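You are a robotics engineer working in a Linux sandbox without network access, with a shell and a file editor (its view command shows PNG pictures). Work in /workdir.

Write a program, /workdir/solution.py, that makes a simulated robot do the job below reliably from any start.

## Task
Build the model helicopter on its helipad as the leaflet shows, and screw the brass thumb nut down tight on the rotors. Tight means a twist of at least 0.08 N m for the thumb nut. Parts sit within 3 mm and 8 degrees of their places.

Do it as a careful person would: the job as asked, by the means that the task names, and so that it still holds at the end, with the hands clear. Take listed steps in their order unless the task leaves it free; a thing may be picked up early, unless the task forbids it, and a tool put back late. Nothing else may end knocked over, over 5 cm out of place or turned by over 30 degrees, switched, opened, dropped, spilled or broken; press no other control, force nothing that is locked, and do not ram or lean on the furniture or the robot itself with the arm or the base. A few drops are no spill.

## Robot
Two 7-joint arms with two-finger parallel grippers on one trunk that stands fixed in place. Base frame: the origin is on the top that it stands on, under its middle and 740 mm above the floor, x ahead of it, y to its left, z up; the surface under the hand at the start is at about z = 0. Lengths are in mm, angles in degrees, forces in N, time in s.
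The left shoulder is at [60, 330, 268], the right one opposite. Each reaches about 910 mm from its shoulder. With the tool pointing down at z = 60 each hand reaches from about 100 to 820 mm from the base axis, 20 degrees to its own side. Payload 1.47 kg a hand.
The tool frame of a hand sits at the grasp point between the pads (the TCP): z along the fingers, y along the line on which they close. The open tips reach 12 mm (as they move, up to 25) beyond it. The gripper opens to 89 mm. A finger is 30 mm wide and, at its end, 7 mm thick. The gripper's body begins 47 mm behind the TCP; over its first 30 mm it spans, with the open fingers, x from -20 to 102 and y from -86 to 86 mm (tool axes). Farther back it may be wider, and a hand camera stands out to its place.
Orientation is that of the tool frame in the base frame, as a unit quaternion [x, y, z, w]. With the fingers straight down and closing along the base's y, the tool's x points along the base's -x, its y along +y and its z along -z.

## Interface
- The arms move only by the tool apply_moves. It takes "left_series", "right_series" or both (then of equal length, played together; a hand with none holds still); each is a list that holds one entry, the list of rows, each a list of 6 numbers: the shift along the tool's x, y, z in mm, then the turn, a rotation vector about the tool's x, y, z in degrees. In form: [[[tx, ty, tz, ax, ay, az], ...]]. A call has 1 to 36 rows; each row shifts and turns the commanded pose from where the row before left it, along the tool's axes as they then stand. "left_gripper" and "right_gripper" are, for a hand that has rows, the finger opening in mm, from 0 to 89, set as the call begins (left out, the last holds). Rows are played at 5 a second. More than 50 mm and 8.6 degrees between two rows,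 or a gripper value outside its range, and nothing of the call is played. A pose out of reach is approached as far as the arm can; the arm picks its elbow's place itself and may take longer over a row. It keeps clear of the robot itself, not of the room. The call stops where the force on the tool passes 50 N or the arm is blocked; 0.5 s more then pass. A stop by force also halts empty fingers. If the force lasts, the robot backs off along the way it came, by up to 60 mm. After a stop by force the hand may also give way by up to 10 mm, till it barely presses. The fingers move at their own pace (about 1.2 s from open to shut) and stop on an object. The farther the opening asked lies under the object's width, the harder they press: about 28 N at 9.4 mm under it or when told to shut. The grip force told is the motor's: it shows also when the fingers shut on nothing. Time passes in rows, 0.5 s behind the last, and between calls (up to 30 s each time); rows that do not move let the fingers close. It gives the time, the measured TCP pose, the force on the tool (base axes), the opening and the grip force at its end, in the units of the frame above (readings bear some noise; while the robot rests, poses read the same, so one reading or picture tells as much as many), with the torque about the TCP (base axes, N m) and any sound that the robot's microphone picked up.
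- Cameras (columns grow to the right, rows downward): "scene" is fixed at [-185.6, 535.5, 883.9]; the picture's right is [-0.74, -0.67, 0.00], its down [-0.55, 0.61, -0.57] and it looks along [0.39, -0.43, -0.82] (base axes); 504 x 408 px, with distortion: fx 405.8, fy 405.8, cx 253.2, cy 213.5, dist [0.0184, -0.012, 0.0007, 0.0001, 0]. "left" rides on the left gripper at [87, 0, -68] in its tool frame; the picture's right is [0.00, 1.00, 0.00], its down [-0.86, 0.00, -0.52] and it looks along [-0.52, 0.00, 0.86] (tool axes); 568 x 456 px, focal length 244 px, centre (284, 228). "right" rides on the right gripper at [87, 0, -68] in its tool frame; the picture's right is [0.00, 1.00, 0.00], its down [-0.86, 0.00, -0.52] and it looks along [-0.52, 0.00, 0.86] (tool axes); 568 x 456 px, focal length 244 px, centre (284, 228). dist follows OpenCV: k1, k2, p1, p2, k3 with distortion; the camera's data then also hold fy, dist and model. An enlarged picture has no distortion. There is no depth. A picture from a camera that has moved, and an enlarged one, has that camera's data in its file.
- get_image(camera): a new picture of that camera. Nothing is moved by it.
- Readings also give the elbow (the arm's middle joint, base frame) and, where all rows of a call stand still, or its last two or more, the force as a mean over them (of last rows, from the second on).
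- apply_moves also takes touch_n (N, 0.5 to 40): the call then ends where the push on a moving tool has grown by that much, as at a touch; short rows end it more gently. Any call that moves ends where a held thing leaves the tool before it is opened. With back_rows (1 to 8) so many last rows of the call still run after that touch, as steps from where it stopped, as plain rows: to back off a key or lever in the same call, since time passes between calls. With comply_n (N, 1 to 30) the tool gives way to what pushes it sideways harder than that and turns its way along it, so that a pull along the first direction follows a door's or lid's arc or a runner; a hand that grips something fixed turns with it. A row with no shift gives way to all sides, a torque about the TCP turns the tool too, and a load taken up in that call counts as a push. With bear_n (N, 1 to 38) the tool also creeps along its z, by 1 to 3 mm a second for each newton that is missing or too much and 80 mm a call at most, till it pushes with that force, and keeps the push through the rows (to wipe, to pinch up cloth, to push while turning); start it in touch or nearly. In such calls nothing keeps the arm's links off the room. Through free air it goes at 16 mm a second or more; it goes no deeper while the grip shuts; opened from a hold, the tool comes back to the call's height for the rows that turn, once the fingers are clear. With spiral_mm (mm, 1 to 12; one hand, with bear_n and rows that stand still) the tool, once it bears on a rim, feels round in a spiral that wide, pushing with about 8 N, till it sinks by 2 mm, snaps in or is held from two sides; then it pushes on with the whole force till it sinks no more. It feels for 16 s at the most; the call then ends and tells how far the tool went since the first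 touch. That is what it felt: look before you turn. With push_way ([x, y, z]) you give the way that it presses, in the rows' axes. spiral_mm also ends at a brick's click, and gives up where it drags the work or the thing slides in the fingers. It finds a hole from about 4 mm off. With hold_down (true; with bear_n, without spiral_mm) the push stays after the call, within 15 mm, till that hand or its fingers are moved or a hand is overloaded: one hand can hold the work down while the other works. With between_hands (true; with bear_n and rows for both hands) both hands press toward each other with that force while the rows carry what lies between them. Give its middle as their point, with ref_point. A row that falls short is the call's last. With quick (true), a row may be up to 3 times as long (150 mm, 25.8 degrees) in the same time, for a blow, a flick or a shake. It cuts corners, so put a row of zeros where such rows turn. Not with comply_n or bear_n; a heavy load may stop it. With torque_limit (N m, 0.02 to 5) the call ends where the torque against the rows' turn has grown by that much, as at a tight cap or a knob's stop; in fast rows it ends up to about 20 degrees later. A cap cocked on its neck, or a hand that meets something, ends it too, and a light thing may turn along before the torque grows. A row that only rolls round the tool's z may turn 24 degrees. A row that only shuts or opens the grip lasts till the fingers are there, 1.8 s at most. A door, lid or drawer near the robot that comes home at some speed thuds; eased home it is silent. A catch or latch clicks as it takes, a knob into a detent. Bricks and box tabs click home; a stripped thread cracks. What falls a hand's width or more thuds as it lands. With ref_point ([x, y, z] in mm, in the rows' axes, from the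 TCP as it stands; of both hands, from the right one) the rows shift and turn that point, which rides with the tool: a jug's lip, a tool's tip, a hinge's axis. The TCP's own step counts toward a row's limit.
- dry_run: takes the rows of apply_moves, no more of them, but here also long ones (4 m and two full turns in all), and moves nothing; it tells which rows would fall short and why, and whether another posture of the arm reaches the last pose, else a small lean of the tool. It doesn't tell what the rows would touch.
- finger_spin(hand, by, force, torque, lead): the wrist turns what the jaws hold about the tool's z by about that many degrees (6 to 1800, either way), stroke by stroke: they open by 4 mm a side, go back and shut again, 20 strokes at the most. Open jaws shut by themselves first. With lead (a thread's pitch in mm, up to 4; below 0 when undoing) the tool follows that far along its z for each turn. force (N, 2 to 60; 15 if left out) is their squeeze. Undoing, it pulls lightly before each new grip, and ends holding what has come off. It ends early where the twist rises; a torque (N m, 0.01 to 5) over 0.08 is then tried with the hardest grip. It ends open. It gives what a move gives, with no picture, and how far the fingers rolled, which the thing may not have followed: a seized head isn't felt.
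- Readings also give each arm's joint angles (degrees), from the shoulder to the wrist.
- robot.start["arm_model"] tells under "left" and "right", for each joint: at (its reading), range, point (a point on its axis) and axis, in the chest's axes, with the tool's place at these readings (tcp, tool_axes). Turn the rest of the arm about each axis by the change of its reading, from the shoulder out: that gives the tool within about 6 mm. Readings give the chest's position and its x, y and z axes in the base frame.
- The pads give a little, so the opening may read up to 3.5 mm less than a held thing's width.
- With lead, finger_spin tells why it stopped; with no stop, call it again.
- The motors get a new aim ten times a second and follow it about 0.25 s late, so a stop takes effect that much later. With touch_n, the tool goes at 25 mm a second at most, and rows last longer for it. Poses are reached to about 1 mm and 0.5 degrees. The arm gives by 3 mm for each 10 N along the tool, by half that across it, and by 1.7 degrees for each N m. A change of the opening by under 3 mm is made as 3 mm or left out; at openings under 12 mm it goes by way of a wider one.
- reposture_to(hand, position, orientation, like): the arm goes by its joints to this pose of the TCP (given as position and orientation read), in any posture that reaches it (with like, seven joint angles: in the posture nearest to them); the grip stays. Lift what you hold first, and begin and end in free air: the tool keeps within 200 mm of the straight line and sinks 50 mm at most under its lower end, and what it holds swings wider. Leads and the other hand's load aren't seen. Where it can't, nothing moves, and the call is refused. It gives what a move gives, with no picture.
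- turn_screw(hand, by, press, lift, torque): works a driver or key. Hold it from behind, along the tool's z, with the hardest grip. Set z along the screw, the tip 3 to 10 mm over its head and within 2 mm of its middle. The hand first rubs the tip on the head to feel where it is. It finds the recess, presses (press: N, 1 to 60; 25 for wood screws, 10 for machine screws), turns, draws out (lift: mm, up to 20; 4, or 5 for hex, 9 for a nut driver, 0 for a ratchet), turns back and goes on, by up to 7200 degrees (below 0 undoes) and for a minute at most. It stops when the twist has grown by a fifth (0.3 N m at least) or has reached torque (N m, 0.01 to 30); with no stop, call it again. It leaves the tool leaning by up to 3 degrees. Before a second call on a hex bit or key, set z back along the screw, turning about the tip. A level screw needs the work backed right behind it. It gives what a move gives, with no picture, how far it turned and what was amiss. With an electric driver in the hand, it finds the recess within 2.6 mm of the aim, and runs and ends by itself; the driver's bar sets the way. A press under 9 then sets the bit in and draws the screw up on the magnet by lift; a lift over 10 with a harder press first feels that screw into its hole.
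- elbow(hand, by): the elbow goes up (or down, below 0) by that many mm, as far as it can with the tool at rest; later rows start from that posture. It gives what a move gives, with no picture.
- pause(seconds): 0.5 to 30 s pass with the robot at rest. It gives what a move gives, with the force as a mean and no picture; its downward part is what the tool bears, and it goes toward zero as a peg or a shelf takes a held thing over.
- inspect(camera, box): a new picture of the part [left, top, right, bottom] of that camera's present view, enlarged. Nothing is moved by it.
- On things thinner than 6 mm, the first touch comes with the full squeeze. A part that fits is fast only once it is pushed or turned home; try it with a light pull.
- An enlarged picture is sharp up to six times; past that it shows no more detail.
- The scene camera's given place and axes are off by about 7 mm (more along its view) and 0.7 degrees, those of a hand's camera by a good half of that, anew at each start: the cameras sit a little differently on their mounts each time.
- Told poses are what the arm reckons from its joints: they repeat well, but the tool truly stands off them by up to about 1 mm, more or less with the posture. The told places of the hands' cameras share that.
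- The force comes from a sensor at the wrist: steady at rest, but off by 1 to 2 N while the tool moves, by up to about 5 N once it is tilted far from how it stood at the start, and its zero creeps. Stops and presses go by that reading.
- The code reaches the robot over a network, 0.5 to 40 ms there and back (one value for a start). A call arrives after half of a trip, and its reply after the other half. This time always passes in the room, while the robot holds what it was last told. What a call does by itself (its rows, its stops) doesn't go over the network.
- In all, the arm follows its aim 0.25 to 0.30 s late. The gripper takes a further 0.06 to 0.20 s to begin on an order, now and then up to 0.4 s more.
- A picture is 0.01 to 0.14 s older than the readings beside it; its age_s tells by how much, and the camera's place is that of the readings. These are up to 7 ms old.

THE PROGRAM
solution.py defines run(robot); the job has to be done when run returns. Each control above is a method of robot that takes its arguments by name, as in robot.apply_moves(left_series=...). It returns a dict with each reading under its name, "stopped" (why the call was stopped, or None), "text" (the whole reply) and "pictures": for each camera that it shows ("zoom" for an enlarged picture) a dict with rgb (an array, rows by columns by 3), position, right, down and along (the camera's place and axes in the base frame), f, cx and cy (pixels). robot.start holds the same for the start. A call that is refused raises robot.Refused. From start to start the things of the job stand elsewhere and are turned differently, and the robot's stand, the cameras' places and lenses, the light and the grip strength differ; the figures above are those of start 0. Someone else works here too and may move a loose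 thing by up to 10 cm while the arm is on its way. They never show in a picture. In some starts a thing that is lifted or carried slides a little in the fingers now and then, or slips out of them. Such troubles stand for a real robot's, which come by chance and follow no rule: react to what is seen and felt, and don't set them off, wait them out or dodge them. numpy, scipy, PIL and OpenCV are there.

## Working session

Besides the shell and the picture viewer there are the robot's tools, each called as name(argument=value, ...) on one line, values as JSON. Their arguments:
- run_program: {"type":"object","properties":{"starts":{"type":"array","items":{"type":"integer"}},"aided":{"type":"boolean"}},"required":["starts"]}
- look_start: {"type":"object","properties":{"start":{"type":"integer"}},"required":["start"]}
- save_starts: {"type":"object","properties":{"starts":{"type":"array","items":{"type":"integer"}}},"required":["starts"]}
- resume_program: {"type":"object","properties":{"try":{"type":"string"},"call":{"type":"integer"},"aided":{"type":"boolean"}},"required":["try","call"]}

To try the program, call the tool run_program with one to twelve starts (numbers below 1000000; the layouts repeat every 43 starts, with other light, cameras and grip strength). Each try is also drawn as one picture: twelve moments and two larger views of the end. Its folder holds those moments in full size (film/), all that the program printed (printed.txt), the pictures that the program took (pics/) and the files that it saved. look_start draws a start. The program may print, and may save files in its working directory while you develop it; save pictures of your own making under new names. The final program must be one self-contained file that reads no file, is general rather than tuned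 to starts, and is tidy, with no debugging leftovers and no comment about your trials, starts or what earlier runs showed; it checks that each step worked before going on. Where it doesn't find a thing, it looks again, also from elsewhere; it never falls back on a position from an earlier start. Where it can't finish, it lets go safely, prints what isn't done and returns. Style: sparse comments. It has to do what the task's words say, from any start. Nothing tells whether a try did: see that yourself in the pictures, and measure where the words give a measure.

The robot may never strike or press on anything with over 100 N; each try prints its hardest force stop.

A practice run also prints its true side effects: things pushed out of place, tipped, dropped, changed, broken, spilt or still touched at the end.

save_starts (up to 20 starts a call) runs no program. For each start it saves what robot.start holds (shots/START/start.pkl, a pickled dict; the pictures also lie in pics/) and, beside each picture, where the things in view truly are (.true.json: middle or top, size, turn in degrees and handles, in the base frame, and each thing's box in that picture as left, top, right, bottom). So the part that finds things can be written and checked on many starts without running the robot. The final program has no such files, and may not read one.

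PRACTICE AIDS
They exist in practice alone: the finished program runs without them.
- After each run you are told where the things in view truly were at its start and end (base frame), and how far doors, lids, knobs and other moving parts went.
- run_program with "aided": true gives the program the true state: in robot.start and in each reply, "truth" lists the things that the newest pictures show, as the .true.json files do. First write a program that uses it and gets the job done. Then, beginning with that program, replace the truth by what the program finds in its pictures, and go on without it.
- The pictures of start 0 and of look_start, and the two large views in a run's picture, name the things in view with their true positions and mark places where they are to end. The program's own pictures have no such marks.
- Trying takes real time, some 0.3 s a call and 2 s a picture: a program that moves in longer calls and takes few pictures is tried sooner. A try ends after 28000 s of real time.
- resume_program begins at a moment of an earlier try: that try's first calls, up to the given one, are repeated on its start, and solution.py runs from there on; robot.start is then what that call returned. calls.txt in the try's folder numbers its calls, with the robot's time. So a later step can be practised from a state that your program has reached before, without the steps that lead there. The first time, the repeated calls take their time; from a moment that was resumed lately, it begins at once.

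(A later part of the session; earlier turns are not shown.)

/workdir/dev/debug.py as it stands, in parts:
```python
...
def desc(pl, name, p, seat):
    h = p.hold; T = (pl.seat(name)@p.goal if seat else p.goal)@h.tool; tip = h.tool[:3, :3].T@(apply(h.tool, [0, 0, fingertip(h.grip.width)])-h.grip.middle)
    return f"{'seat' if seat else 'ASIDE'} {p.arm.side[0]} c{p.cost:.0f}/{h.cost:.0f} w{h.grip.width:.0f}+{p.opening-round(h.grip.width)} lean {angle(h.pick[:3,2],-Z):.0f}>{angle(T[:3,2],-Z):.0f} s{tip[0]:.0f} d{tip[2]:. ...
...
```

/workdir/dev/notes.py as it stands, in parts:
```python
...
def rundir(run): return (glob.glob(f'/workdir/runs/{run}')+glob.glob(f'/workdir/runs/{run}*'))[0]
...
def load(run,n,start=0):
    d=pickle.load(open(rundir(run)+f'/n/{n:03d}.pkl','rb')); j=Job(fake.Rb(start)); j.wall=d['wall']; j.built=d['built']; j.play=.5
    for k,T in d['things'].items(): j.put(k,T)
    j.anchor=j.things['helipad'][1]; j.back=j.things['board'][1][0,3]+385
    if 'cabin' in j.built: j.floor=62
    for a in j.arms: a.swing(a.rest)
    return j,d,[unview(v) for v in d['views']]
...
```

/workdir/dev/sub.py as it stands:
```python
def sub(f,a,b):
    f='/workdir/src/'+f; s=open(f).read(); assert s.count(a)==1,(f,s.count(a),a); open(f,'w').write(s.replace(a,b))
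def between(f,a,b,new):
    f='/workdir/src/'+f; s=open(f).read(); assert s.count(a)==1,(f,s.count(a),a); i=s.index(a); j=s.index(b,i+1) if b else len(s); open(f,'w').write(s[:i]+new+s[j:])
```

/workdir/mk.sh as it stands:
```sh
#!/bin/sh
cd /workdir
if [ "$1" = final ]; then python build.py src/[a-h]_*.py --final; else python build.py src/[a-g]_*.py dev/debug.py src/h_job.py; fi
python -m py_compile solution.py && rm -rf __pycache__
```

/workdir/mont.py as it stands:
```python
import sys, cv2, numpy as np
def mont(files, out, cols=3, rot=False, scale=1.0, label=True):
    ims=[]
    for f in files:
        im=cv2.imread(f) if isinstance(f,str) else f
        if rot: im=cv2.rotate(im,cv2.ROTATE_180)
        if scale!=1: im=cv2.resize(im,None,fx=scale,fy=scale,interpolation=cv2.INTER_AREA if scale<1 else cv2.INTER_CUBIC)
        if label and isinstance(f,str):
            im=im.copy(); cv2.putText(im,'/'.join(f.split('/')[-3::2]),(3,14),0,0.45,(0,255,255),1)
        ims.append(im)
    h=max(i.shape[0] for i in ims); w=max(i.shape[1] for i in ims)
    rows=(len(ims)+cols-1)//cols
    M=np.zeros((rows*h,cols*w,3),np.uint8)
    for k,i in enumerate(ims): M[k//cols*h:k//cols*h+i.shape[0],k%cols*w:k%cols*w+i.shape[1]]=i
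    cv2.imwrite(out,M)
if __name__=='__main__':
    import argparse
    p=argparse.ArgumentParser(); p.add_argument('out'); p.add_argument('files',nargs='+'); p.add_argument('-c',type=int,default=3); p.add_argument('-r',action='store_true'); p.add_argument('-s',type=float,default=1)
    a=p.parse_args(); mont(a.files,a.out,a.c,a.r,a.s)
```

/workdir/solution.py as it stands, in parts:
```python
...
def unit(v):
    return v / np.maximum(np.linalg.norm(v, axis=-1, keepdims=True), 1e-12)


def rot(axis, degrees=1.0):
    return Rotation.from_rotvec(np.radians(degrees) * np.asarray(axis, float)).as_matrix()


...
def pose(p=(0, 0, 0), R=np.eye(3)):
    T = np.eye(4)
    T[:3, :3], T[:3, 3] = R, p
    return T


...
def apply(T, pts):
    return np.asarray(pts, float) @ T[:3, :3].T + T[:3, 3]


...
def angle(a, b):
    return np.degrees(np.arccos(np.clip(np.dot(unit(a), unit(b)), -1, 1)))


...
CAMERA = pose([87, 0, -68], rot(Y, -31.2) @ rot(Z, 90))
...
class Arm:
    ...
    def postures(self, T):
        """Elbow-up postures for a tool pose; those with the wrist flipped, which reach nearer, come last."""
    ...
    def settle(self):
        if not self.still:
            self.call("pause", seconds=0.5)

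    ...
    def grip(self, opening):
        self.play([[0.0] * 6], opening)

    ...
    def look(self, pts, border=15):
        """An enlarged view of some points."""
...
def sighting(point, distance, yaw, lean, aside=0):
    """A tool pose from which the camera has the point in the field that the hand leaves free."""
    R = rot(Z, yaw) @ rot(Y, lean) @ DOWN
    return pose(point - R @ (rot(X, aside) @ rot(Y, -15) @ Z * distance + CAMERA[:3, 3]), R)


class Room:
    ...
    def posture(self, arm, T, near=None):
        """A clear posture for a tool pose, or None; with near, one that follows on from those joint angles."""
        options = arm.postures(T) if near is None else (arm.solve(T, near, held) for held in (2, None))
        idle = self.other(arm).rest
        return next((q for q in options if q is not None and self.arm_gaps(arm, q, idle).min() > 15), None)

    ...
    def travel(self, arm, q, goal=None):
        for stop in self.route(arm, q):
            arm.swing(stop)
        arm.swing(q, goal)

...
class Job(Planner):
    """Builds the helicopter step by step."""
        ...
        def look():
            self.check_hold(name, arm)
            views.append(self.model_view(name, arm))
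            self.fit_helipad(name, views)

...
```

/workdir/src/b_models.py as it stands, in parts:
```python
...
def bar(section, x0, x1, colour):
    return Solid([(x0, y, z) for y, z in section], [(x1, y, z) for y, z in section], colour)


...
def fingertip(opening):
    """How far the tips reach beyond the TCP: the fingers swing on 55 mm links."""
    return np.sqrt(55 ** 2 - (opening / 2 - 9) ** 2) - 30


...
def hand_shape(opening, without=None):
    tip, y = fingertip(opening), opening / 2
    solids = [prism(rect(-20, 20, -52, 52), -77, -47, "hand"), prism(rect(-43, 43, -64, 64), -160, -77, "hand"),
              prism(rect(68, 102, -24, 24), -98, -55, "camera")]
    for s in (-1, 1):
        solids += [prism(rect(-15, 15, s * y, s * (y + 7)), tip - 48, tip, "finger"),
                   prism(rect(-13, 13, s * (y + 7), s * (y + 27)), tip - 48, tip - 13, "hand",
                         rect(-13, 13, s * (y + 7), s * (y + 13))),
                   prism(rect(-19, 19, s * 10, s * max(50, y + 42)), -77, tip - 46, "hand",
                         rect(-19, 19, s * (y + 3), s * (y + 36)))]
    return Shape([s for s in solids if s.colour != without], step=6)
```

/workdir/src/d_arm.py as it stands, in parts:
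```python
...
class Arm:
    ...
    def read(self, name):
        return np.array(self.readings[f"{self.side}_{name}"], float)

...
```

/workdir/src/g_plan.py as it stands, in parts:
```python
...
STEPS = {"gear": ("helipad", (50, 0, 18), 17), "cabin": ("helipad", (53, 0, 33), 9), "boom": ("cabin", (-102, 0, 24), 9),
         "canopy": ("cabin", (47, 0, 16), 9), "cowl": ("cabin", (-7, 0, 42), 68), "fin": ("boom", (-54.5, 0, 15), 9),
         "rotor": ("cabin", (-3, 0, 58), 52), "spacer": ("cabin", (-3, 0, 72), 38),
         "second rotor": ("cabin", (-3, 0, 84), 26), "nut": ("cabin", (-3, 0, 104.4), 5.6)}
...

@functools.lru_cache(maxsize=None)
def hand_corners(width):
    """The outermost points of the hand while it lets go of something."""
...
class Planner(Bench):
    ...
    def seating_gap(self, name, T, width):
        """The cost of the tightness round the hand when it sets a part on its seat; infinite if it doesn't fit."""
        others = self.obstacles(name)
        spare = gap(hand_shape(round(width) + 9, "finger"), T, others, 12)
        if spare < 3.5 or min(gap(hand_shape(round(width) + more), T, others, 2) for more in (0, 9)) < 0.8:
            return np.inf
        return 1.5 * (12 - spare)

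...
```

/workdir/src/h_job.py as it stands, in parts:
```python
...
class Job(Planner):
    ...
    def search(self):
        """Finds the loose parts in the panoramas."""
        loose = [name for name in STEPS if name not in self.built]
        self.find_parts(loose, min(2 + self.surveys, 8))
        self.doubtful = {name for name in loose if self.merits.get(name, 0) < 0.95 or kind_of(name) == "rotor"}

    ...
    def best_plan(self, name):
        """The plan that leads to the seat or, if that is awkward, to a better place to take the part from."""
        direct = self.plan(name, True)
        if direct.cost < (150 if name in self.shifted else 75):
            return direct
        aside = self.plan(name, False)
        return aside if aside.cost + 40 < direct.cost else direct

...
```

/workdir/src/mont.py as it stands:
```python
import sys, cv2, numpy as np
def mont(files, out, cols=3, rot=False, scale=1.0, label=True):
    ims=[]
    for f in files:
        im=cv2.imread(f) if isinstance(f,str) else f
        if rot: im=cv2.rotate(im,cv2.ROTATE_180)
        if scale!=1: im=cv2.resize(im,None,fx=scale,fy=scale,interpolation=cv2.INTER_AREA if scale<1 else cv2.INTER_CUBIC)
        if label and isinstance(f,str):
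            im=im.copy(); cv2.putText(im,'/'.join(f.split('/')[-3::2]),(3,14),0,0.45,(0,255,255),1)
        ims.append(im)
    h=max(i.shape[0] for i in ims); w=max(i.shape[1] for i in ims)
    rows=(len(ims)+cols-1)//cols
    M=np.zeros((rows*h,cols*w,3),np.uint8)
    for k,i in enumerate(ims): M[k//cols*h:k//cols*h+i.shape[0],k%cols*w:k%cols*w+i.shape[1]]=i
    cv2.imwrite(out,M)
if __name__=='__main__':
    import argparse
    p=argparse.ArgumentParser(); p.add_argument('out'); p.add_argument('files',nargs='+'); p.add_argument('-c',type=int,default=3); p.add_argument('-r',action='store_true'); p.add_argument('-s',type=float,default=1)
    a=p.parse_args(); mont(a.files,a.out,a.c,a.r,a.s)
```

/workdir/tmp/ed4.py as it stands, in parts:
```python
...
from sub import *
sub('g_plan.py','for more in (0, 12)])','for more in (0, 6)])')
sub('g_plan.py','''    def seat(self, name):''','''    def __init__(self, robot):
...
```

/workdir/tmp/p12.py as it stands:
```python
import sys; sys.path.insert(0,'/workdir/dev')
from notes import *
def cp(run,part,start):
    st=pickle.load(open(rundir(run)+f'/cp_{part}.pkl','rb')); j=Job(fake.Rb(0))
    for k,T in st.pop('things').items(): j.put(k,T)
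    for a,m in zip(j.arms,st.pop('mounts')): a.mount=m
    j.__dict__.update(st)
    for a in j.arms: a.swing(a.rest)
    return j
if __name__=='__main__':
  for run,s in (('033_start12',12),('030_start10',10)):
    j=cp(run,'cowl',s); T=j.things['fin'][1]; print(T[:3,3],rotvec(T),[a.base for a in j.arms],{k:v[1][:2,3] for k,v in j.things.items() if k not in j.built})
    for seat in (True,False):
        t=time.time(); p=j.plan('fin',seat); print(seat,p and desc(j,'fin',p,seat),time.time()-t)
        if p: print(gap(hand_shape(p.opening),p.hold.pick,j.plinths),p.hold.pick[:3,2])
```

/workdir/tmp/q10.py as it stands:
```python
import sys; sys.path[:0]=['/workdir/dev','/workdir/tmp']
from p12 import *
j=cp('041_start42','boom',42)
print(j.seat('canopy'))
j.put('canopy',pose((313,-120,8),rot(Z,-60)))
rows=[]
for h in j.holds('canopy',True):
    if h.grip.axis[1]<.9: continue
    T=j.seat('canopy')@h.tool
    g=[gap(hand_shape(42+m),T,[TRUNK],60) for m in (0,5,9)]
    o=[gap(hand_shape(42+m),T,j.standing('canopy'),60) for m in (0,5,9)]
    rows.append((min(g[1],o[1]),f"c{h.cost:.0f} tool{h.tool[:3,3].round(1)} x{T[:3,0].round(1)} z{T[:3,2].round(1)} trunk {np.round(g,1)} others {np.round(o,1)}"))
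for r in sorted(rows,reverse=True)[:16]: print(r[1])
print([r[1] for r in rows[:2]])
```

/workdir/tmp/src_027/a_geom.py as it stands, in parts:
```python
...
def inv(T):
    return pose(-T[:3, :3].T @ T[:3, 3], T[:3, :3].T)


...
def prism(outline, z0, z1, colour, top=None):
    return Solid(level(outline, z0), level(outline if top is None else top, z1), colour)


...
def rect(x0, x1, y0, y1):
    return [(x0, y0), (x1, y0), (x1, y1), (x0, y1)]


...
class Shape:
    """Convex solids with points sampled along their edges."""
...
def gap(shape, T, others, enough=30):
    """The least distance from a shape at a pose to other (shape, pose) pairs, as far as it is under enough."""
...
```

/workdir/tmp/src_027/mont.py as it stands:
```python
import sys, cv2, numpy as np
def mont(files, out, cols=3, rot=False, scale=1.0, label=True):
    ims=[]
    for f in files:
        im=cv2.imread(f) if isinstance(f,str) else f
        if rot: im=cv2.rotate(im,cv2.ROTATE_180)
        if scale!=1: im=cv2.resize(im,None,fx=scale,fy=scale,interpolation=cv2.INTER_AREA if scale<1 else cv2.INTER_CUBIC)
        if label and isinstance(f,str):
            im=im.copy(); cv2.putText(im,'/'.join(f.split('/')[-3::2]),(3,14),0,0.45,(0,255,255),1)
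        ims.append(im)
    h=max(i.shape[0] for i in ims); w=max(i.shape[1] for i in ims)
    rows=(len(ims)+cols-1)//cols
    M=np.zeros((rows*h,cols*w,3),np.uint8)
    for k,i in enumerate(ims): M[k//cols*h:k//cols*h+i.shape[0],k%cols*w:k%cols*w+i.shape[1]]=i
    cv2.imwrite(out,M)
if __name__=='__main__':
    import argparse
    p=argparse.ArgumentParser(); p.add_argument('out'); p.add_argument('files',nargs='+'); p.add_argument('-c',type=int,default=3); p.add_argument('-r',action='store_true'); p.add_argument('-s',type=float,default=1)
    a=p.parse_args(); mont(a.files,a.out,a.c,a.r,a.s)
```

```bash
cd /workdir && cat src/d_arm.py | sed -n 95,215p; cat build.py
```

```text
        for held, seed in seeds if np.linalg.norm(wrist) < 720 else ():
            seed = np.r_[seed, 0] + np.eye(7)[0] * bearing
            twist = self.forward(seed)[0][:3, :3].T @ T[:3, :3]
            roll = np.degrees(np.arctan2(twist[1, 0] - twist[0, 1], twist[0, 0] + twist[1, 1]))
            seed[6] = roll * np.sign(self.axes[6] @ self.tip[:3, 2])
            q = self.solve(T, seed, held)
            if q is not None and abs(q[2]) > 90:
                q[:3] = (q[0] % 360 - 180, -q[1], q[2] % 360 - 180)
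            if q is not None and abs(q[0]) < 150 and self.forward(q)[1][3, 2] > 300:
                yield q

    def call(self, name, **arguments):
        try:
            reply = getattr(self.robot, name)(**arguments)
        except self.robot.Refused as refusal:
            raise NoWay(f"the {self.side} arm refuses: {refusal}") from refusal
        self.readings.update(reply)
        self.still = name == "pause"
        return reply

    def settle(self):
        if not self.still:
            self.call("pause", seconds=0.5)

    def rows(self, goal, step):
        start = self.aim
        shift, turn = goal[:3, 3] - start[:3, 3], rotvec(start[:3, :3].T @ goal[:3, :3])
        n = int(max(1, np.ceil(np.linalg.norm(shift) / step), np.ceil(np.linalg.norm(turn) / min(8, step))))
        return [np.r_[(start[:3, :3] @ rot(turn, i / n)).T @ shift / n, turn / n].tolist() for i in range(n)]

    def play(self, rows, opening=None, **options):
        if opening is not None:
            options[f"{self.side}_gripper"] = float(np.clip(opening, 0, 89))
        return self.call("apply_moves", **{f"{self.side}_series": [rows]}, **options)

    def move(self, goal, step=30, **options):
        """Moves in a straight line; returns why it was stopped, or None."""
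        rows = self.rows(goal, step)
        for i in range(0, len(rows), 36):
            stopped = self.play(rows[i:i + 36], **options)["stopped"]
            if stopped:
                self.aim = self.tool
                return stopped
        self.aim = goal
        return None

    def feel(self, way):
        """Bears lightly along a way and circles till what it holds slides on."""
        self.play([[0.0] * 6] * 3, bear_n=6, spiral_mm=2, push_way=(way @ self.tool[:3, :3]).tolist())
        self.aim = self.tool

    def falls_short(self, goals):
        """Whether the robot would refuse to go through these poses."""
        steps = [inv(a) @ b for a, b in zip([self.aim] + goals, goals)]
        reply = self.robot.dry_run(**{f"{self.side}_series": [[np.r_[T[:3, 3], rotvec(T)].tolist() for T in steps]]})
        if "would fall short" in reply["text"]: say("dry", reply["text"][:600])  #DEV
        return "would fall short" in reply["text"]

    def grip(self, opening):
        self.play([[0.0] * 6], opening)

    def release(self, by):
        self.load = None
        self.grip(self.width + by)

    def swing(self, q, goal=None):
        """Turns the joints evenly to q, in shorter stretches where the robot refuses a long one."""
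        start, done = self.joints, 0
        span = np.abs(q - start)[:6].max()
        step = 1 / np.ceil(span / 50 + 1e-6)
        while done < 0.999:
            share = min(1, done + step)
            like = start + (q - start) * share
            T = goal if share > 0.999 and goal is not None else self.forward(like)[0]
            try:
                reply = self.call("reposture_to", hand=self.side, position=T[:3, 3].tolist(), like=like.tolist(),
                                  orientation=Rotation.from_matrix(T[:3, :3]).as_quat().tolist())
            except NoWay:
                step /= 2
                if step * span < 4:
                    raise
                continue
            self.aim, done = self.tool if reply["stopped"] else T, share
            if reply["stopped"]:
                raise Trouble(f"the {self.side} arm was stopped: {reply['stopped']}")

    def picture(self, centre, half_width):
        """An enlarged picture round a pixel."""
        half = PICTURE / PICTURE[0] * np.clip(half_width, PICTURE[0] / 12, PICTURE[0] / 2)
        centre = np.clip(centre, half, PICTURE - half)
        box = np.round(np.r_[centre - half, centre + half]).astype(int).tolist()
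        self.settle()
        return self.robot.inspect(camera=self.side, box=box)["pictures"]["zoom"]

    def view(self, picture):
        """The camera is placed by the tool's reading, so that both agree in every posture."""
        axes = np.c_[picture["right"], picture["down"], picture["along"]]
        picture = dict(picture, position=self.tool[:3, 3] + axes @ CAMERA[:3, :3].T @ CAMERA[:3, 3])
        return View(picture, self.mount, [(hand_shape(round(self.width), "camera"), self.tool)])

    def look(self, pts, border=15):
        """An enlarged view of some points."""
        q = apply(inv(self.tool @ CAMERA @ self.mount), pts)
        q = q[q[:, 2] > 20]
        if not len(q):
            raise Trouble("nothing to see from here")
        u = np.clip(q[:, :2] / q[:, 2:] * FOCAL + PICTURE / 2, 0, PICTURE)
        half = (u.max(0) - u.min(0)) / 2 + border * FOCAL / q[:, 2].mean()
        return self.view(self.picture((u.max(0) + u.min(0)) / 2, np.max(half * PICTURE[0] / PICTURE)))

    def panorama(self):
        """The part of the camera's field that the hand leaves free, enlarged tile by tile."""
        scale, size = 3, (3 * 568, 3 * 296)
        whole = dict(f=FOCAL * scale, cx=284 * scale, cy=228 * scale, rgb=np.zeros((*size[::-1], 3), np.uint8))
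        for centre in itertools.product((95, 284, 473), (76, 222)):
            tile = self.picture(centre, 97)
            k = whole["f"] / tile["f"]
            M = np.array([[k, 0, whole["cx"] - 0.5 - k * (tile["cx"] - 0.5)],
                          [0, k, whole["cy"] - 0.5 - k * (tile["cy"] - 0.5)]])
            cv2.warpAffine(tile["rgb"], M, size, whole["rgb"], borderMode=cv2.BORDER_TRANSPARENT)
        return self.view({**tile, **whole})
import sys,re
out=[]
for f in [a for a in sys.argv[1:] if a[0]!='-']:
    s=open(f).read()
    s=re.sub(r'^from [a-z]_\w+ import \*\n','',s,flags=re.M)
    s=re.sub(r'^.*#DEV\n','',s,flags=re.M) if '--final' in sys.argv else s
    out.append(s.strip('\n')+'\n')
open('/workdir/solution.py','w').write('\n\n'.join(out))
```

```bash
cd /workdir && cat > tmp/probe_hand.py <<'EOF'
def run(robot):
    j = Job(robot); l, r = j.arms
    j.floor = 100
    for sign in (-1, 1):
      for tilt in (35,):
        d = unit(np.array([0, np.cos(np.radians(tilt)), np.sin(np.radians(tilt))]))
        x = -d; z = unit(-Z + d * d[2]); R = np.c_[x, np.cross(z, x), z]
        if sign > 0: R = R @ rot(Z, 90)
        T = pose((330, -40, 230), R)
        q = j.posture(r, T); j.travel(r, q, T)
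        P = apply(T, (0, 0, -50))
        best = min(((angle(apply(sighting(P, 260, yaw, lean), CAMERA[:3, 3]) - P, d), yaw, lean) for yaw in (90, 270) for lean in range(-80, 81)))
        print(best)
        S = sighting(P, 260, *best[1:])
        q = next(iter(l.postures(S))); j.travel(l, q, S)
        for o in (89, 50, 25):
            r.grip(o); r.settle()
            v = l.look(apply(r.tool, [(0, -90, -100), (0, 90, 20), (0, 90, -100), (0, -90, 20), (90, 0, -100), (-50, 0, -100)]), 5)
            import pickle
            pickle.dump((v.rgb, v.camera, v.f, v.centre, r.tool, r.width), open(f"hand_{sign}_{o}.pkl", "wb"))
EOF
./mk.sh && cat tmp/probe_hand.py >> solution.py && cat dev/resume.txt; ls dev
```

```text
/workdir/runs/033_start12/cp_cowl.pklarms.py
asides.py
data.py
debug.py
fake.py
gfit.py
mn.py
notes.py
off.py
panos.py
res.py
resume.txt
sub.py
sum.sh
tries.py
viz.py
x0.py
x1.py
```

run_program(starts=[0], aided=true)

```text
start 0: the program ran to its end; ended at 32 s after 26 calls; force stops 0; side effects: none; picture: runs/043_start0/film.png
truly, at the start (base frame, mm): helipad middle [203.0, 125.0, 37.0], turned -91.0 degrees; landing gear middle [213.0, 336.0, 16.0], turned 76.0 degrees; cabin middle [189.0, 463.0, 63.0], turned 128.0 degrees; canopy middle [205.0, -138.0, 21.0], turned -66.0 degrees; tail boom middle [357.0, 382.0, 22.0], turned 59.0 degrees; tail fin middle [183.0, -291.0, 14.0], turned 79.0 degrees; engine cowl middle [264.0, -84.0, 16.0], turned 87.0 degrees; rotor middle [328.0, 106.0, 15.0], turned -108.0 degrees; rotor middle [314.0, -235.0, 15.0], turned 0.0 degrees; rotor spacer middle [296.0, 251.0, 14.0], turned 71.0 degrees; thumb nut middle [268.0, -154.0, 15.0], turned 39.0 degrees; helicopter leaflet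 middle [536.0, 74.0, 133.0], turned -89.0 degrees; helicopter project board middle [271.0, 123.0, 6.0], turned -91.0 degrees
truly, at the end (base frame, mm): helipad middle [203.0, 125.0, 37.0], turned -91.0 degrees; landing gear middle [213.0, 336.0, 16.0], turned 76.0 degrees; cabin middle [189.0, 463.0, 63.0], turned 128.0 degrees; canopy middle [205.0, -138.0, 21.0], turned -66.0 degrees; tail boom middle [357.0, 382.0, 22.0], turned 59.0 degrees; tail fin middle [183.0, -291.0, 14.0], turned 79.0 degrees; engine cowl middle [264.0, -84.0, 16.0], turned 87.0 degrees; rotor middle [328.0, 106.0, 15.0], turned -108.0 degrees; rotor middle [314.0, -235.0, 15.0], turned 0.0 degrees; rotor spacer middle [296.0, 251.0, 14.0], turned 71.0 degrees; thumb nut middle [268.0, -154.0, 15.0], turned 39.0 degrees; helicopter leaflet middle [536.0, 74.0, 133.0], turned -89.0 degrees; helicopter project board middle [271.0, 123.0, 6.0], turned -91.0 degrees
(np.float64(0.0), 90, 70)
(np.float64(0.0), 90, 70)
```

```bash
cd /workdir && ./mk.sh && cat > tmp/q11.py <<'EOF'
import sys,json,glob; sys.path[:0]=['/workdir/dev']
from notes import *
ims=[]
for sign,o in ((-1,89),(-1,50),(-1,25),(1,50)):
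    rgb,cam,f,c,tool,w=pickle.load(open(f'runs/043_start0/hand_{sign}_{o}.pkl','rb'))
    im=(255*(rgb[...,::-1]/255.)**0.55).astype(np.uint8).copy()
    def proj(p):
        q=apply(inv(cam),apply(tool,p)); return q[...,:2]/q[...,2:]*f+c
    for s in hand_shape(round(w)).solids:
        for p,q,*_ in s.edges:
            u=proj(np.array([p,q])); cv2.polylines(im,[(u*16).astype(np.int32)],False,(0,0,255),1,cv2.LINE_AA,4)
    ims.append(im); print(w)
cv2.imwrite('tmp/a.png',np.vstack([np.hstack(ims[i:i+2]) for i in range(0,len(ims),2)]))
EOF
python tmp/q11.py
```

```text
88.8
50.0
24.8
50.0
```

View /workdir/tmp/a.png

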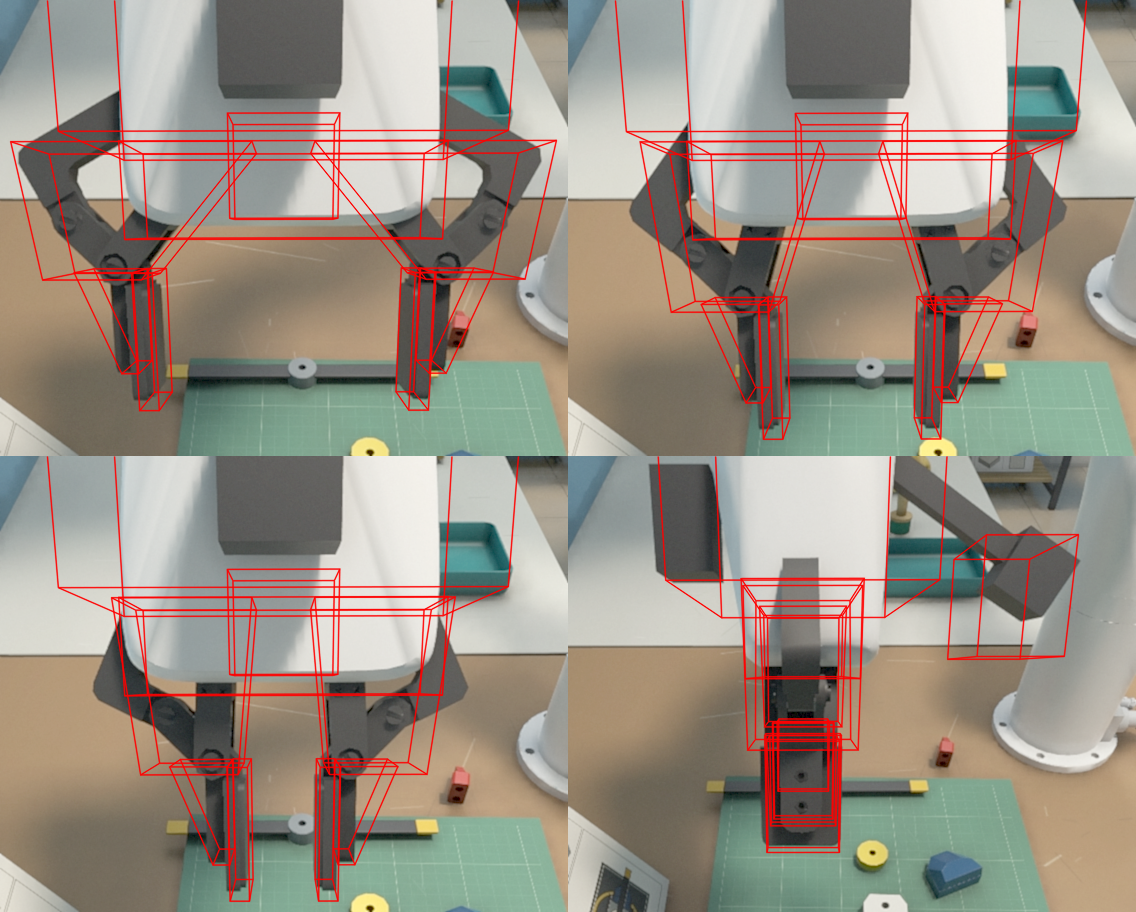

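```bash
cd /workdir && cat > tmp/q12.py <<'EOF'
import sys,json,glob; sys.path[:0]=['/workdir/dev']
from notes import *
def back(sign,o,pix,axis,val):
    rgb,cam,f,c,tool,w=pickle.load(open(f'runs/043_start0/hand_{sign}_{o}.pkl','rb'))
    C=inv(tool)@cam; out=[]
    for u in pix:
        r=C[:3,:3]@np.r_[(np.array(u)-c)/f,1]; t=(val-C[axis,3])/r[axis]; out.append(C[:3,3]+t*r)
    return np.array(out)
print('89',back(-1,89,[(20,150),(541,150),(48,215),(513,213),(105,272),(458,270),(120,92),(441,93)],0,-5), back(-1,89,[(135,398),(430,398),(116,370),(448,370)],0,-14))
print('50',back(-1,50,[(630-568,208),(1067-568,208),(668-568,258),(1028-568,258),(730-568,305),(968-568,305)],0,-5), back(-1,50,[(758-568,428),(940-568,428),(740-568,400),(958-568,400)],0,-14))
print('25',back(-1,25,[(93,693-456),(467,693-456),(155,722-456),(408,722-456),(200,768-456),(362,768-456)],0,-5), back(-1,25,[(225,890-456),(337,890-456)],0,-14))
print('body',back(-1,25,[(135,675-456),(425,675-456),(120,600-456),(440,600-456),(120,460-456),(437,460-456)],0,-18))
print('box',back(-1,25,[(218,543-456),(342,543-456)],0,-45))
print('side',back(1,50,[(783-568,600),(820-568,600)][:0]+[(782-568,670-456),(821-568,670-456),(832-568,690-456)],1,-70 if 0 else 70))
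print('side body',back(1,50,[(728-568,660-456),(878-568,660-456),(720-568,560-456),(888-568,560-456),(716-568,460-456),(893-568,460-456)],1,45))
print('side box',back(1,50,[(657-568,572-456),(720-568,582-456),(649-568,465-456)],1,17))
print('cam',back(1,50,[(1035-568,618-456),(1078-568,562-456),(985-568,583-456),(1030-568,530-456)],1,12))
print('pad',back(1,50,[(763-568,843-456),(840-568,843-456)],1,32))
EOF
python tmp/q12.py
```

```text
89 [[ -5.   -88.54 -75.83]
 [ -5.    86.8  -75.44]
 [ -5.   -81.06 -54.89]
 [ -5.    79.13 -55.2 ]
 [ -5.   -62.78 -35.65]
 [ -5.    61.45 -36.08]
 [ -5.   -53.7  -93.61]
 [ -5.    52.13 -93.07]] [[-14.   -52.97   7.77]
 [-14.    52.23   7.98]
 [-14.   -59.07  -2.37]
 [-14.    58.02  -2.14]]
50 [[ -5.   -76.03 -57.27]
 [ -5.    74.22 -56.93]
 [ -5.   -64.18 -40.53]
 [ -5.    61.92 -40.26]
 [ -5.   -43.26 -24.2 ]
 [ -5.    41.6  -24.02]] [[-14.   -33.78  18.85]
 [-14.    31.93  18.98]
 [-14.   -39.8    8.46]
 [-14.    38.02   8.62]]
25 [[ -5.   -66.1  -47.63]
 [ -5.    63.88 -47.34]
 [ -5.   -45.05 -37.76]
 [ -5.    43.83 -37.57]
 [ -5.   -29.79 -21.69]
 [ -5.    28.13 -21.57]] [[-14.   -21.19  21.13]
 [-14.    19.33  21.21]]
body [[ -18.    -48.52  -53.4 ]
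 [ -18.     46.5   -53.18]
 [ -18.    -51.93  -76.31]
 [ -18.     50.07  -76.07]
 [ -18.    -49.34 -115.9 ]
 [ -18.     46.86 -115.67]]
box [[-45.   -17.94 -88.03]
 [-45.    16.48 -87.95]]
side [[ -6.42  70.   -49.69]
 [  5.93  70.   -49.67]
 [  9.49  70.   -43.52]]
side body [[ -26.55   45.    -53.25]
 [  26.95   45.    -53.16]
 [ -28.09   45.    -85.92]
 [  29.25   45.    -85.8 ]
 [ -28.2    45.   -115.88]
 [  29.71   45.   -115.74]]
side box [[ -56.42   17.    -86.52]
 [ -32.11   17.    -82.89]
 [ -56.83   17.   -123.02]]
cam [[  93.78   12.    -69.91]
 [ 108.44   12.    -90.58]
 [  72.52   12.    -83.01]
 [  88.36   12.   -102.  ]]
pad [[-16.37  32.    18.71]
 [ 15.37  32.    18.74]]
```

```bash
cd /workdir && cp src/b_models.py tmp/b_models_old.py && python - <<'EOF'
import sys; sys.path.insert(0,'dev')
from sub import *
s=open('src/b_models.py').read()
i=s.index('    tip, y = fingertip(opening), opening / 2')
s=s[:i]+'''    tip, y = fingertip(opening), opening / 2
    swung = np.arccos((y - 9) / 55) - np.radians(29.7)
    elbow = 35 + 56.5 * np.cos(swung), -91 + 56.5 * np.sin(swung)
    link = np.array([(y + 7, tip - 41), (y + 19, tip - 41), (y + 35, tip - 55), elbow, (52, -95), (20, -77)])
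    solids = [prism(rect(-20, 20, -52, 52), -77, -47, "hand"), prism(rect(-43, 43, -60, 60), -160, -77, "hand"),
              prism(rect(-57, -43, -18, 18), -160, -83, "hand"), prism(rect(68, 104, -24, 24), -98, -55, "camera")]
    for s in (-1, 1):
        solids += [prism(rect(-15, 15, s * y, s * (y + 7)), tip - 48, tip, "finger"),
                   prism(rect(-13, 13, s * (y + 7), s * (y + 17)), tip - 48, tip - 11, "hand",
                         rect(-13, 13, s * (y + 7), s * (y + 13.5))),
                   prism(rect(-17, 17, s * 10, s * 32), -77, tip - 42, "hand", rect(-17, 17, s * (y + 1), s * (y + 19))),
                   bar(link[ConvexHull(link).vertices] * (s, 1), -10, 10, "hand")]
    return Shape([s for s in solids if s.colour != without], step=6)
'''
open('src/b_models.py','w').write(s)
EOF
sed -i 's/^    def proj(p):/    tool=tool@pose((0,-.9,-3.8)) if sign<0 else tool@pose((0,0,-3.8))\n    def proj(p):/' tmp/q11.py; python tmp/q11.py; python tmp/q10.py | tail -18 | cut -c1-200; sed -n 55,88p src/a_geom.py
```

```text
88.8
50.0
24.8
50.0
 [  0.     0.     0.     1.  ]]
c51 tool[ 8.4  0.  30. ] x[-0.1  0.9  0.3] z[ 0.1  0.3 -0.9] trunk [5.1 3.6 3.2] others [3.9 4.1 4.1]
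c51 tool[ 8.4  0.  30. ] x[ 0.1 -0.9 -0.3] z[ 0.1  0.3 -0.9] trunk [5.1 3.6 3.2] others [3.9 4.1 4.1]
c53 tool[14.8  0.  27.7] x[ 0.1 -1.  -0.2] z[ 0.1  0.2 -1. ] trunk [4.2 3.1 1.9] others [4.4 5.5 6.9]
c77 tool[ 0.   0.  32.2] x[-0.1  1.  -0. ] z[ 0.1  0.  -1. ] trunk [4.2 3.8 3. ] others [3.  3.  3.5]
c77 tool[ 0.   0.  32.2] x[-0.1  1.  -0. ] z[ 0.1  0.  -1. ] trunk [4.2 3.8 3. ] others [3.  3.  3.5]
c77 tool[ 0.   0.  32.2] x[ 0.1 -1.   0. ] z[ 0.1  0.  -1. ] trunk [4.2 3.8 3. ] others [3.  3.  3.5]
c77 tool[ 0.   0.  32.2] x[ 0.1 -1.   0. ] z[ 0.1  0.  -1. ] trunk [4.2 3.8 3. ] others [3.  3.  3.5]
c50 tool[11.   0.  29.2] x[-0.1  1.  -0. ] z[ 0.1  0.  -1. ] trunk [3.2 2.8 1.6] others [4. 4. 4.]
c50 tool[11.   0.  29.2] x[ 0.1 -1.   0. ] z[ 0.1  0.  -1. ] trunk [3.2 2.8 1.6] others [5.6 6.2 6.8]
c37 tool[ 7.8  0.  28.2] x[ 0.1 -1.  -0.2] z[ 0.1  0.2 -1. ] trunk [3.5 2.8 1.7] others [3.8 5.2 6.2]
c48 tool[11.7  0.  27.5] x[ 0.1 -1.  -0.2] z[ 0.1  0.2 -1. ] trunk [3.9 2.8 1.6] others [4.  5.2 6.5]
c28 tool[ 3.9  0.  28.9] x[ 0.1 -1.  -0.2] z[ 0.1  0.2 -1. ] trunk [3.8 2.8 1.7] others [2.8 2.8 3.5]
c47 tool[ 8.   0.  29.2] x[-0.1  1.  -0. ] z[ 0.1  0.  -1. ] trunk [2.9 2.7 1.6] others [5.6 6.2 6.8]
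c47 tool[ 8.   0.  29.2] x[ 0.1 -1.   0. ] z[ 0.1  0.  -1. ] trunk [2.9 2.7 1.6] others [5.6 6.2 6.8]
c36 tool[ 4.   0.  29.2] x[-0.1  1.  -0. ] z[ 0.1  0.  -1. ] trunk [2.8 2.3 1.6] others [5.6 6.2 6.8]
c36 tool[ 4.   0.  29.2] x[ 0.1 -1.   0. ] z[ 0.1  0.  -1. ] trunk [2.8 2.3 1.6] others [5.6 6.2 6.8]
['c1 tool[ 0.   0.  26.2] x[-0.1  1.  -0. ] z[ 0.1  0.  -1. ] trunk [ 1.4  0.4 -0.2] others [2.6 3.  3.5]', 'c1 tool[ 0.   0.  26.2] x[ 0.1 -1.   0. ] z[ 0.1  0.  -1. ] trunk [ 1.4  0.4 -0.2] others [


class Solid:
    """A convex body lofted between two rings of points."""

    def __init__(self, a, b, colour):
        a, b = np.array(a, float), np.array(b, float)
        n = len(a)
        self.points, self.colour = np.vstack([a, b]), colour
        self.faces = [a, b] + [np.array([a[i], a[(i + 1) % n], b[(i + 1) % n], b[i]]) for i in range(n)]
        middles = np.array([f.mean(0) for f in self.faces])
        normals = unit(np.array([np.cross(f - m, np.roll(f, -1, 0) - m).sum(0) for f, m in zip(self.faces, middles)]))
        normals *= np.sign(np.sum(normals * (middles - self.points.mean(0)), 1))[:, None]
        self.normals, self.offsets = normals, np.sum(normals * middles, 1)
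        self.edges = []
        for i in range(n):
            j, side = (i + 1) % n, normals[2 + i]
            self.edges += [(a[i], a[j], normals[0], side, 0), (b[i], b[j], normals[1], side, 0),
                           (a[j], b[j], side, normals[2 + j], 0)]


def level(outline, z):
    return [(x, y, z) for x, y in outline]


def prism(outline, z0, z1, colour, top=None):
    return Solid(level(outline, z0), level(outline if top is None else top, z1), colour)


def mirrored(half):
    return list(half) + [(x, -y) for x, y in half[::-1]]


def circle(x, y, r, n=24, phase=0):
```

View /workdir/tmp/a.png

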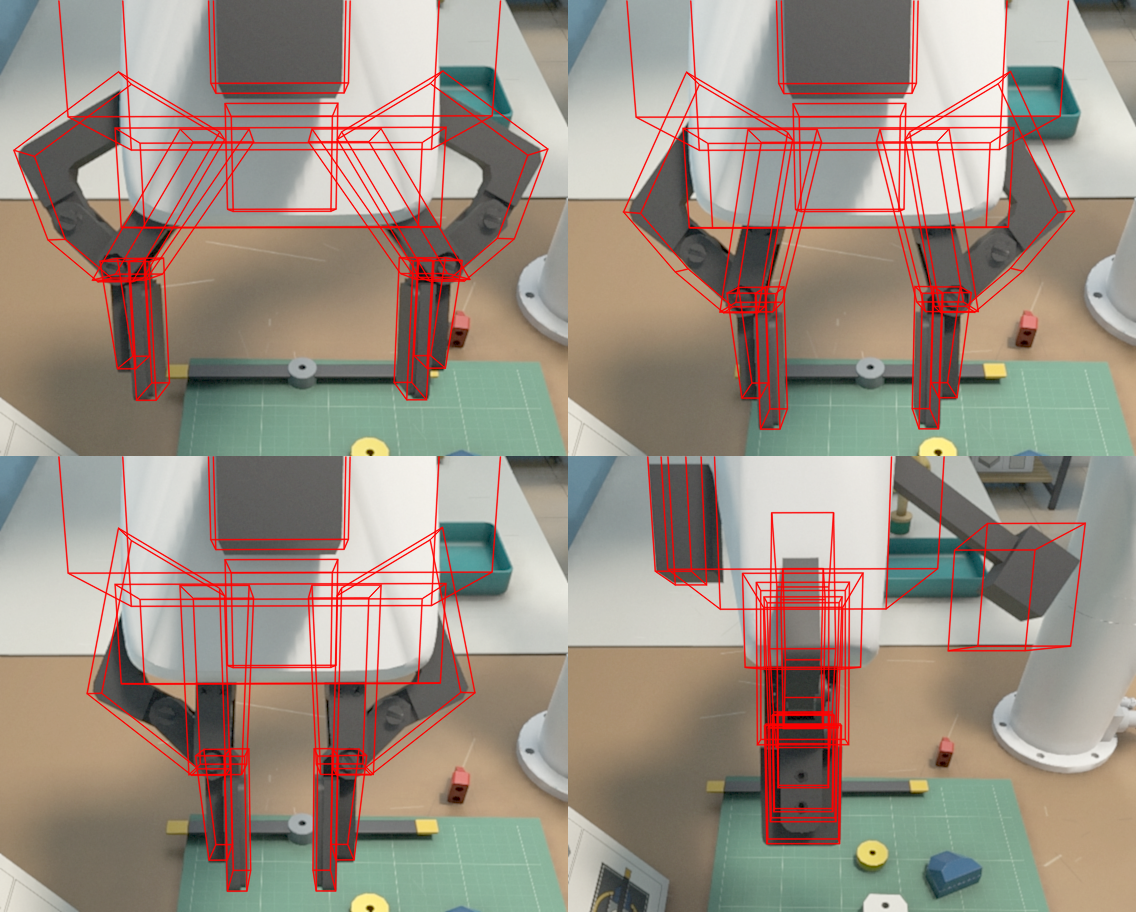

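```bash
cd /workdir && python - <<'EOF'
import sys; sys.path.insert(0,'dev')
from sub import *
sub('g_plan.py','''        if spare < 3.5 or min(gap(hand_shape(round(width) + more), T, others, 2) for more in (0, 9)) < 0.8:
            return np.inf
        return 1.5 * (12 - spare)''','''        if spare < 2 or min(gap(hand_shape(round(width) + more), T, others, 2) for more in (0, 9)) < 0.8:
            return np.inf
        return 1.5 * (12 - spare) + 20 * max(0, 4.5 - spare)''')
EOF
cat > dev/replan.py <<'EOF'
import sys,os,re; sys.path[:0]=['/workdir/dev','/workdir/tmp']
from p12 import *
latest={}
for d in sorted(glob.glob('/workdir/runs/*_start*')):
    if os.path.exists(d+'/cp_helipad.pkl') and (os.path.exists(d+'/cp_spacer.pkl') or d.endswith('start42')): latest[int(d.split('start')[1])]=os.path.basename(d)
order=['helipad']+list(STEPS)
for s in sorted(latest)[int(sys.argv[1])::2]:
    run=latest[s]; log=open(rundir(run)+'/log.txt').read()
    for a,b in zip(order,order[1:]):
        if not os.path.exists(rundir(run)+f'/cp_{a}.pkl'): continue
        try: j=cp(run,a,s)
        except Exception as e: print(run,a,e); continue
        if b not in j.things: continue
        t=time.time(); p=j.best_plan(b)
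        old=re.search(rf'^== {b} (.*)$',log,re.M)
        print(s,b,'| NEW',desc(j,b,p,p.for_seat) if np.isfinite(p.cost) else 'inf','| OLD',old and old.group(1),'|',round(time.time()-t),flush=True)
EOF
(OMP_NUM_THREADS=1 python dev/replan.py 0 > tmp/rp0.txt 2>&1 &  OMP_NUM_THREADS=1 python dev/replan.py 1 > tmp/rp1.txt 2>&1; wait); head -12 tmp/rp0.txt; wc -l tmp/rp?.txt
```

```text
0 gear | NEW seat r c16/1 w54+16 lean 0>0 s0 d4.5 at [213.35 335.21   7.98] | OLD seat r c13/1 w54+16 lean 0>0 s0 d4.5 at [213.3 335.2   8. ] 55.2 | 0
0 cabin | NEW seat l c53/10 w44+16 lean 10>10 s-0 d11.2 at [189.73 462.86   8.  ] | OLD seat l c53/10 w44+16 lean 10>10 s-0 d11.2 at [189.7 462.9   8. ] 144.9 | 1
0 boom | NEW seat l c40/19 w22+16 lean 8>10 s-0 d3.8 at [356.93 381.7   10.16] | OLD seat l c39/19 w22+16 lean 8>10 s-0 d3.8 at [357.1 381.9  11.2] 202.0 | 0
0 canopy | NEW seat l c12/1 w42+16 lean 0>0 s0 d4.5 at [ 203.43 -139.84    8.  ] | OLD seat l c12/1 w42+16 lean 0>0 s0 d4.5 at [ 203.4 -139.8    8. ] 230.2 | 0
0 cowl | NEW seat r c13/2 w34+16 lean 0>0 s0 d6.0 at [262.46 -85.14   8.01] | OLD seat r c13/2 w34+16 lean 0>0 s0 d6.0 at [262.5 -85.1   8. ] 253.6 | 0
0 fin | NEW ASIDE l c141/72 w14+16 lean 16>58 s4 d3.0 at [ 184.2  -277.47   10.82] | OLD ASIDE l c144/61 w14+16 lean 16>58 s4 d6.0 at [ 186.3 -275.8   10.8] 297.3 | 6
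0 rotor | NEW seat l c13/2 w22+16 lean 0>0 s0 d6.0 at [327.   104.86   8.  ] | OLD seat l c7/2 w22+16 lean 0>0 s0 d6.0 at [327.8 105.3   8. ] 382.6 | 0
0 spacer | NEW seat r c13/1 w16+16 lean 0>0 s0 d4.5 at [295.64 249.83   8.  ] | OLD seat r c11/1 w16+16 lean 0>0 s0 d4.5 at [295.6 249.8   8. ] 423.3 | 2
0 second rotor | NEW seat l c14/2 w22+16 lean 0>0 s0 d6.0 at [ 312.13 -237.06    8.01] | OLD seat l c13/2 w22+16 lean 0>0 s0 d6.0 at [ 313.5 -235.4    8. ] 457.8 | 0
2 gear | NEW seat l c2/1 w54+16 lean 0>0 s0 d4.5 at [402.45 192.82   7.96] | OLD seat l c2/1 w54+16 lean 0>0 s0 d4.5 at [402.4 192.8   8. ] 62.0 | 0
2 cabin | NEW seat r c16/10 w44+16 lean 10>10 s-0 d11.2 at [281.7  212.06   7.98] | OLD seat r c16/10 w44+16 lean 10>10 s-0 d11.2 at [281.7 212.1   8. ] 112.4 | 0
2 boom | NEW seat l c19/2 w22+10 lean 0>0 s0 d6.0 at [438.98 329.31   7.97] | OLD seat l c19/2 w22+10 lean 0>0 s0 d6.0 at [439.  329.3   8. ] 148.7 | 0
  193 tmp/rp0.txt
  189 tmp/rp1.txt
  382 total
```

```bash
cd /workdir && python - <<'EOF'
import re
n=0
for l in open('tmp/rp0.txt').readlines()+open('tmp/rp1.txt').readlines():
    m=re.findall(r'(seat|ASIDE) (\w) c(\d+)/(\d+) (w\S+) lean (\S+) s(\S+) d(\S+)',l)
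    if len(m)<2: print(l.strip()[:170]); continue
    a,b=m
    if a[0]!=b[0] or abs(int(a[2])-int(b[2]))>18 : print(l.split('|')[0],'NEW',*a,' OLD',*b,l.split('|')[-1].strip())
EOF
```

```text
4 canopy  NEW seat l 53 31 w42+16 14>0 0 0.8  OLD seat l 73 31 w42+16 15>0 0 0.8 0
10 fin  NEW seat l 129 66 w6+10 11>10 8 -0.0  OLD ASIDE l 81 42 w6+16 20>20 8 9.0 11
12 gear  NEW seat r 75 55 w56+16 0>0 11 1.5  OLD seat r 41 20 w56+16 0>0 0 1.5 2
12 canopy  NEW ASIDE r 80 16 w42+16 10>10 0 3.0  OLD seat l 115 77 w42+16 12>0 0 -1.5 3
14 canopy  NEW ASIDE l 38 16 w42+16 10>10 0 3.0  OLD seat l 22 1 w42+16 0>0 0 4.5 3
18 spacer  NEW ASIDE r 106 41 w16+10 30>41 -11 0.7  OLD seat r 26 12 w16+16 0>0 -11 4.5 5
20 gear  NEW seat r 98 66 w54+16 30>30 4 -0.7  OLD seat r 64 36 w56+16 0>0 4 1.5 4
20 cabin  NEW seat r 64 58 w44+16 48>10 -0 11.2  OLD seat l 38 21 w44+16 17>20 -0 11.2 0
20 fin  NEW seat l 124 87 w30+16 14>14 -11 -1.5  OLD seat l 105 69 w30+16 10>10 11 4.5 13
20 rotor  NEW ASIDE l 142 54 w22+16 50>69 11 2.2  OLD seat l 4 2 w22+16 0>0 0 6.0 1
20 spacer  NEW ASIDE l 84 26 w16+6 33>49 8 1.5  OLD seat r 16 1 w16+16 0>0 0 4.5 6
32 rotor  NEW seat r 34 2 w22+16 0>0 0 6.0  OLD seat r 15 2 w22+16 0>0 0 6.0 1
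34 fin  NEW seat r 61 37 w6+16 27>20 0 9.0  OLD ASIDE r 138 79 w30+16 31>50 -4 -0.8 1
38 fin  NEW seat l 30 17 w6+16 0>0 0 6.8  OLD seat l 52 32 w6+16 10>10 -0 5.3 0
38 spacer  NEW ASIDE r 84 6 w16+16 10>39 4 1.5  OLD seat r 8 1 w16+16 0>0 0 4.5 2
5 fin  NEW seat r 45 36 w6+16 22>10 -0 8.2  OLD ASIDE r 139 79 w30+16 31>51 -4 -0.8 0
31 canopy  NEW seat l 37 22 w42+16 10>0 4 4.5  OLD seat r 14 5 w42+16 16>0 0 4.5 0
35 fin  NEW seat r 59 44 w6+16 30>30 -0 9.7  OLD seat l 22 1 w14+16 0>0 0 4.5 1
```

```bash
cd /workdir && cat > tmp/q13.py <<'EOF'
import sys,os,re; sys.path[:0]=['/workdir/dev','/workdir/tmp']
from p12 import *
import g_plan,e_room,h_job,b_models
src=open('/workdir/tmp/b_models_old.py').read(); ns=dict(vars(b_models)); exec(src[src.index('@functools.lru_cache(maxsize=None)\ndef hand_shape'):],ns)
if sys.argv[1]=='old':
    for m in (g_plan,e_room,h_job): m.hand_shape=ns['hand_shape']
latest={}
for d in sorted(glob.glob('/workdir/runs/*_start*')):
    if os.path.exists(d+'/cp_helipad.pkl') and (os.path.exists(d+'/cp_spacer.pkl') or d.endswith('start42')): latest[int(d.split('start')[1])]=os.path.basename(d)
order=['helipad']+list(STEPS)
for s,b in [(12,'gear'),(12,'canopy'),(14,'canopy'),(18,'spacer'),(20,'gear'),(20,'cabin'),(20,'fin'),(20,'rotor'),(20,'spacer'),(32,'rotor'),(38,'spacer'),(31,'canopy'),(35,'fin'),(42,'canopy')]:
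    j=cp(latest[s],order[order.index(b)-1],s); p=j.best_plan(b)
    print(s,b,desc(j,b,p,p.for_seat)[:50] if np.isfinite(p.cost) else 'inf')
EOF
(OMP_NUM_THREADS=1 python tmp/q13.py old > tmp/o.txt & OMP_NUM_THREADS=1 python tmp/q13.py new > tmp/n.txt; wait); paste tmp/o.txt tmp/n.txt
```

```text
12 gear seat r c41/20 w56+16 lean 0>0 s0 d1.5 at [160.49 2	12 gear seat r c75/55 w56+16 lean 0>0 s11 d1.5 at [160.49 
12 canopy ASIDE r c80/16 w42+16 lean 10>10 s0 d3.0 at [ 191.	12 canopy ASIDE r c80/16 w42+16 lean 10>10 s0 d3.0 at [ 191.
14 canopy seat l c32/1 w42+16 lean 0>0 s0 d4.5 at [ 192.78 -	14 canopy ASIDE l c38/16 w42+16 lean 10>10 s0 d3.0 at [ 192.
18 spacer ASIDE r c84/35 w16+10 lean 20>42 s-11 d1.5 at [ 59	18 spacer ASIDE r c106/41 w16+10 lean 30>41 s-11 d0.7 at [ 5
20 gear seat r c64/36 w56+16 lean 0>0 s4 d1.5 at [158.43 2	20 gear seat r c98/66 w54+16 lean 30>30 s4 d-0.7 at [158.4
20 cabin seat r c64/58 w44+16 lean 48>10 s-0 d11.2 at [ 124	20 cabin seat r c64/58 w44+16 lean 48>10 s-0 d11.2 at [ 124
20 fin seat l c103/69 w30+16 lean 10>10 s11 d4.5 at [ 132	20 fin seat l c124/87 w30+16 lean 14>14 s-11 d-1.5 at [ 1
20 rotor ASIDE l c142/54 w22+16 lean 50>69 s11 d2.2 at [337	20 rotor ASIDE l c142/54 w22+16 lean 50>69 s11 d2.2 at [337
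20 spacer ASIDE l c77/20 w16+10 lean 24>39 s-8 d2.2 at [533.	20 spacer ASIDE l c84/26 w16+6 lean 33>49 s8 d1.5 at [533.83
32 rotor seat r c15/2 w22+16 lean 0>0 s0 d6.0 at [389.85 -2	32 rotor seat r c34/2 w22+16 lean 0>0 s0 d6.0 at [389.85 -2
38 spacer ASIDE l c80/11 w16+16 lean 10>19 s8 d3.0 at [ 491.	38 spacer ASIDE r c84/6 w16+16 lean 10>39 s4 d1.5 at [ 491.3
31 canopy seat l c37/22 w42+16 lean 10>0 s4 d4.5 at [ 361.43	31 canopy seat l c37/22 w42+16 lean 10>0 s4 d4.5 at [ 361.43
35 fin seat l c22/1 w14+16 lean 0>0 s0 d4.5 at [ 197.69 -	35 fin seat r c59/44 w6+16 lean 30>30 s-0 d9.7 at [ 197.6
42 canopy ASIDE l c10/1 w42+16 lean 0>0 s0 d4.5 at [ 168.35 	42 canopy ASIDE l c10/1 w42+16 lean 0>0 s0 d4.5 at [ 168.35 
```

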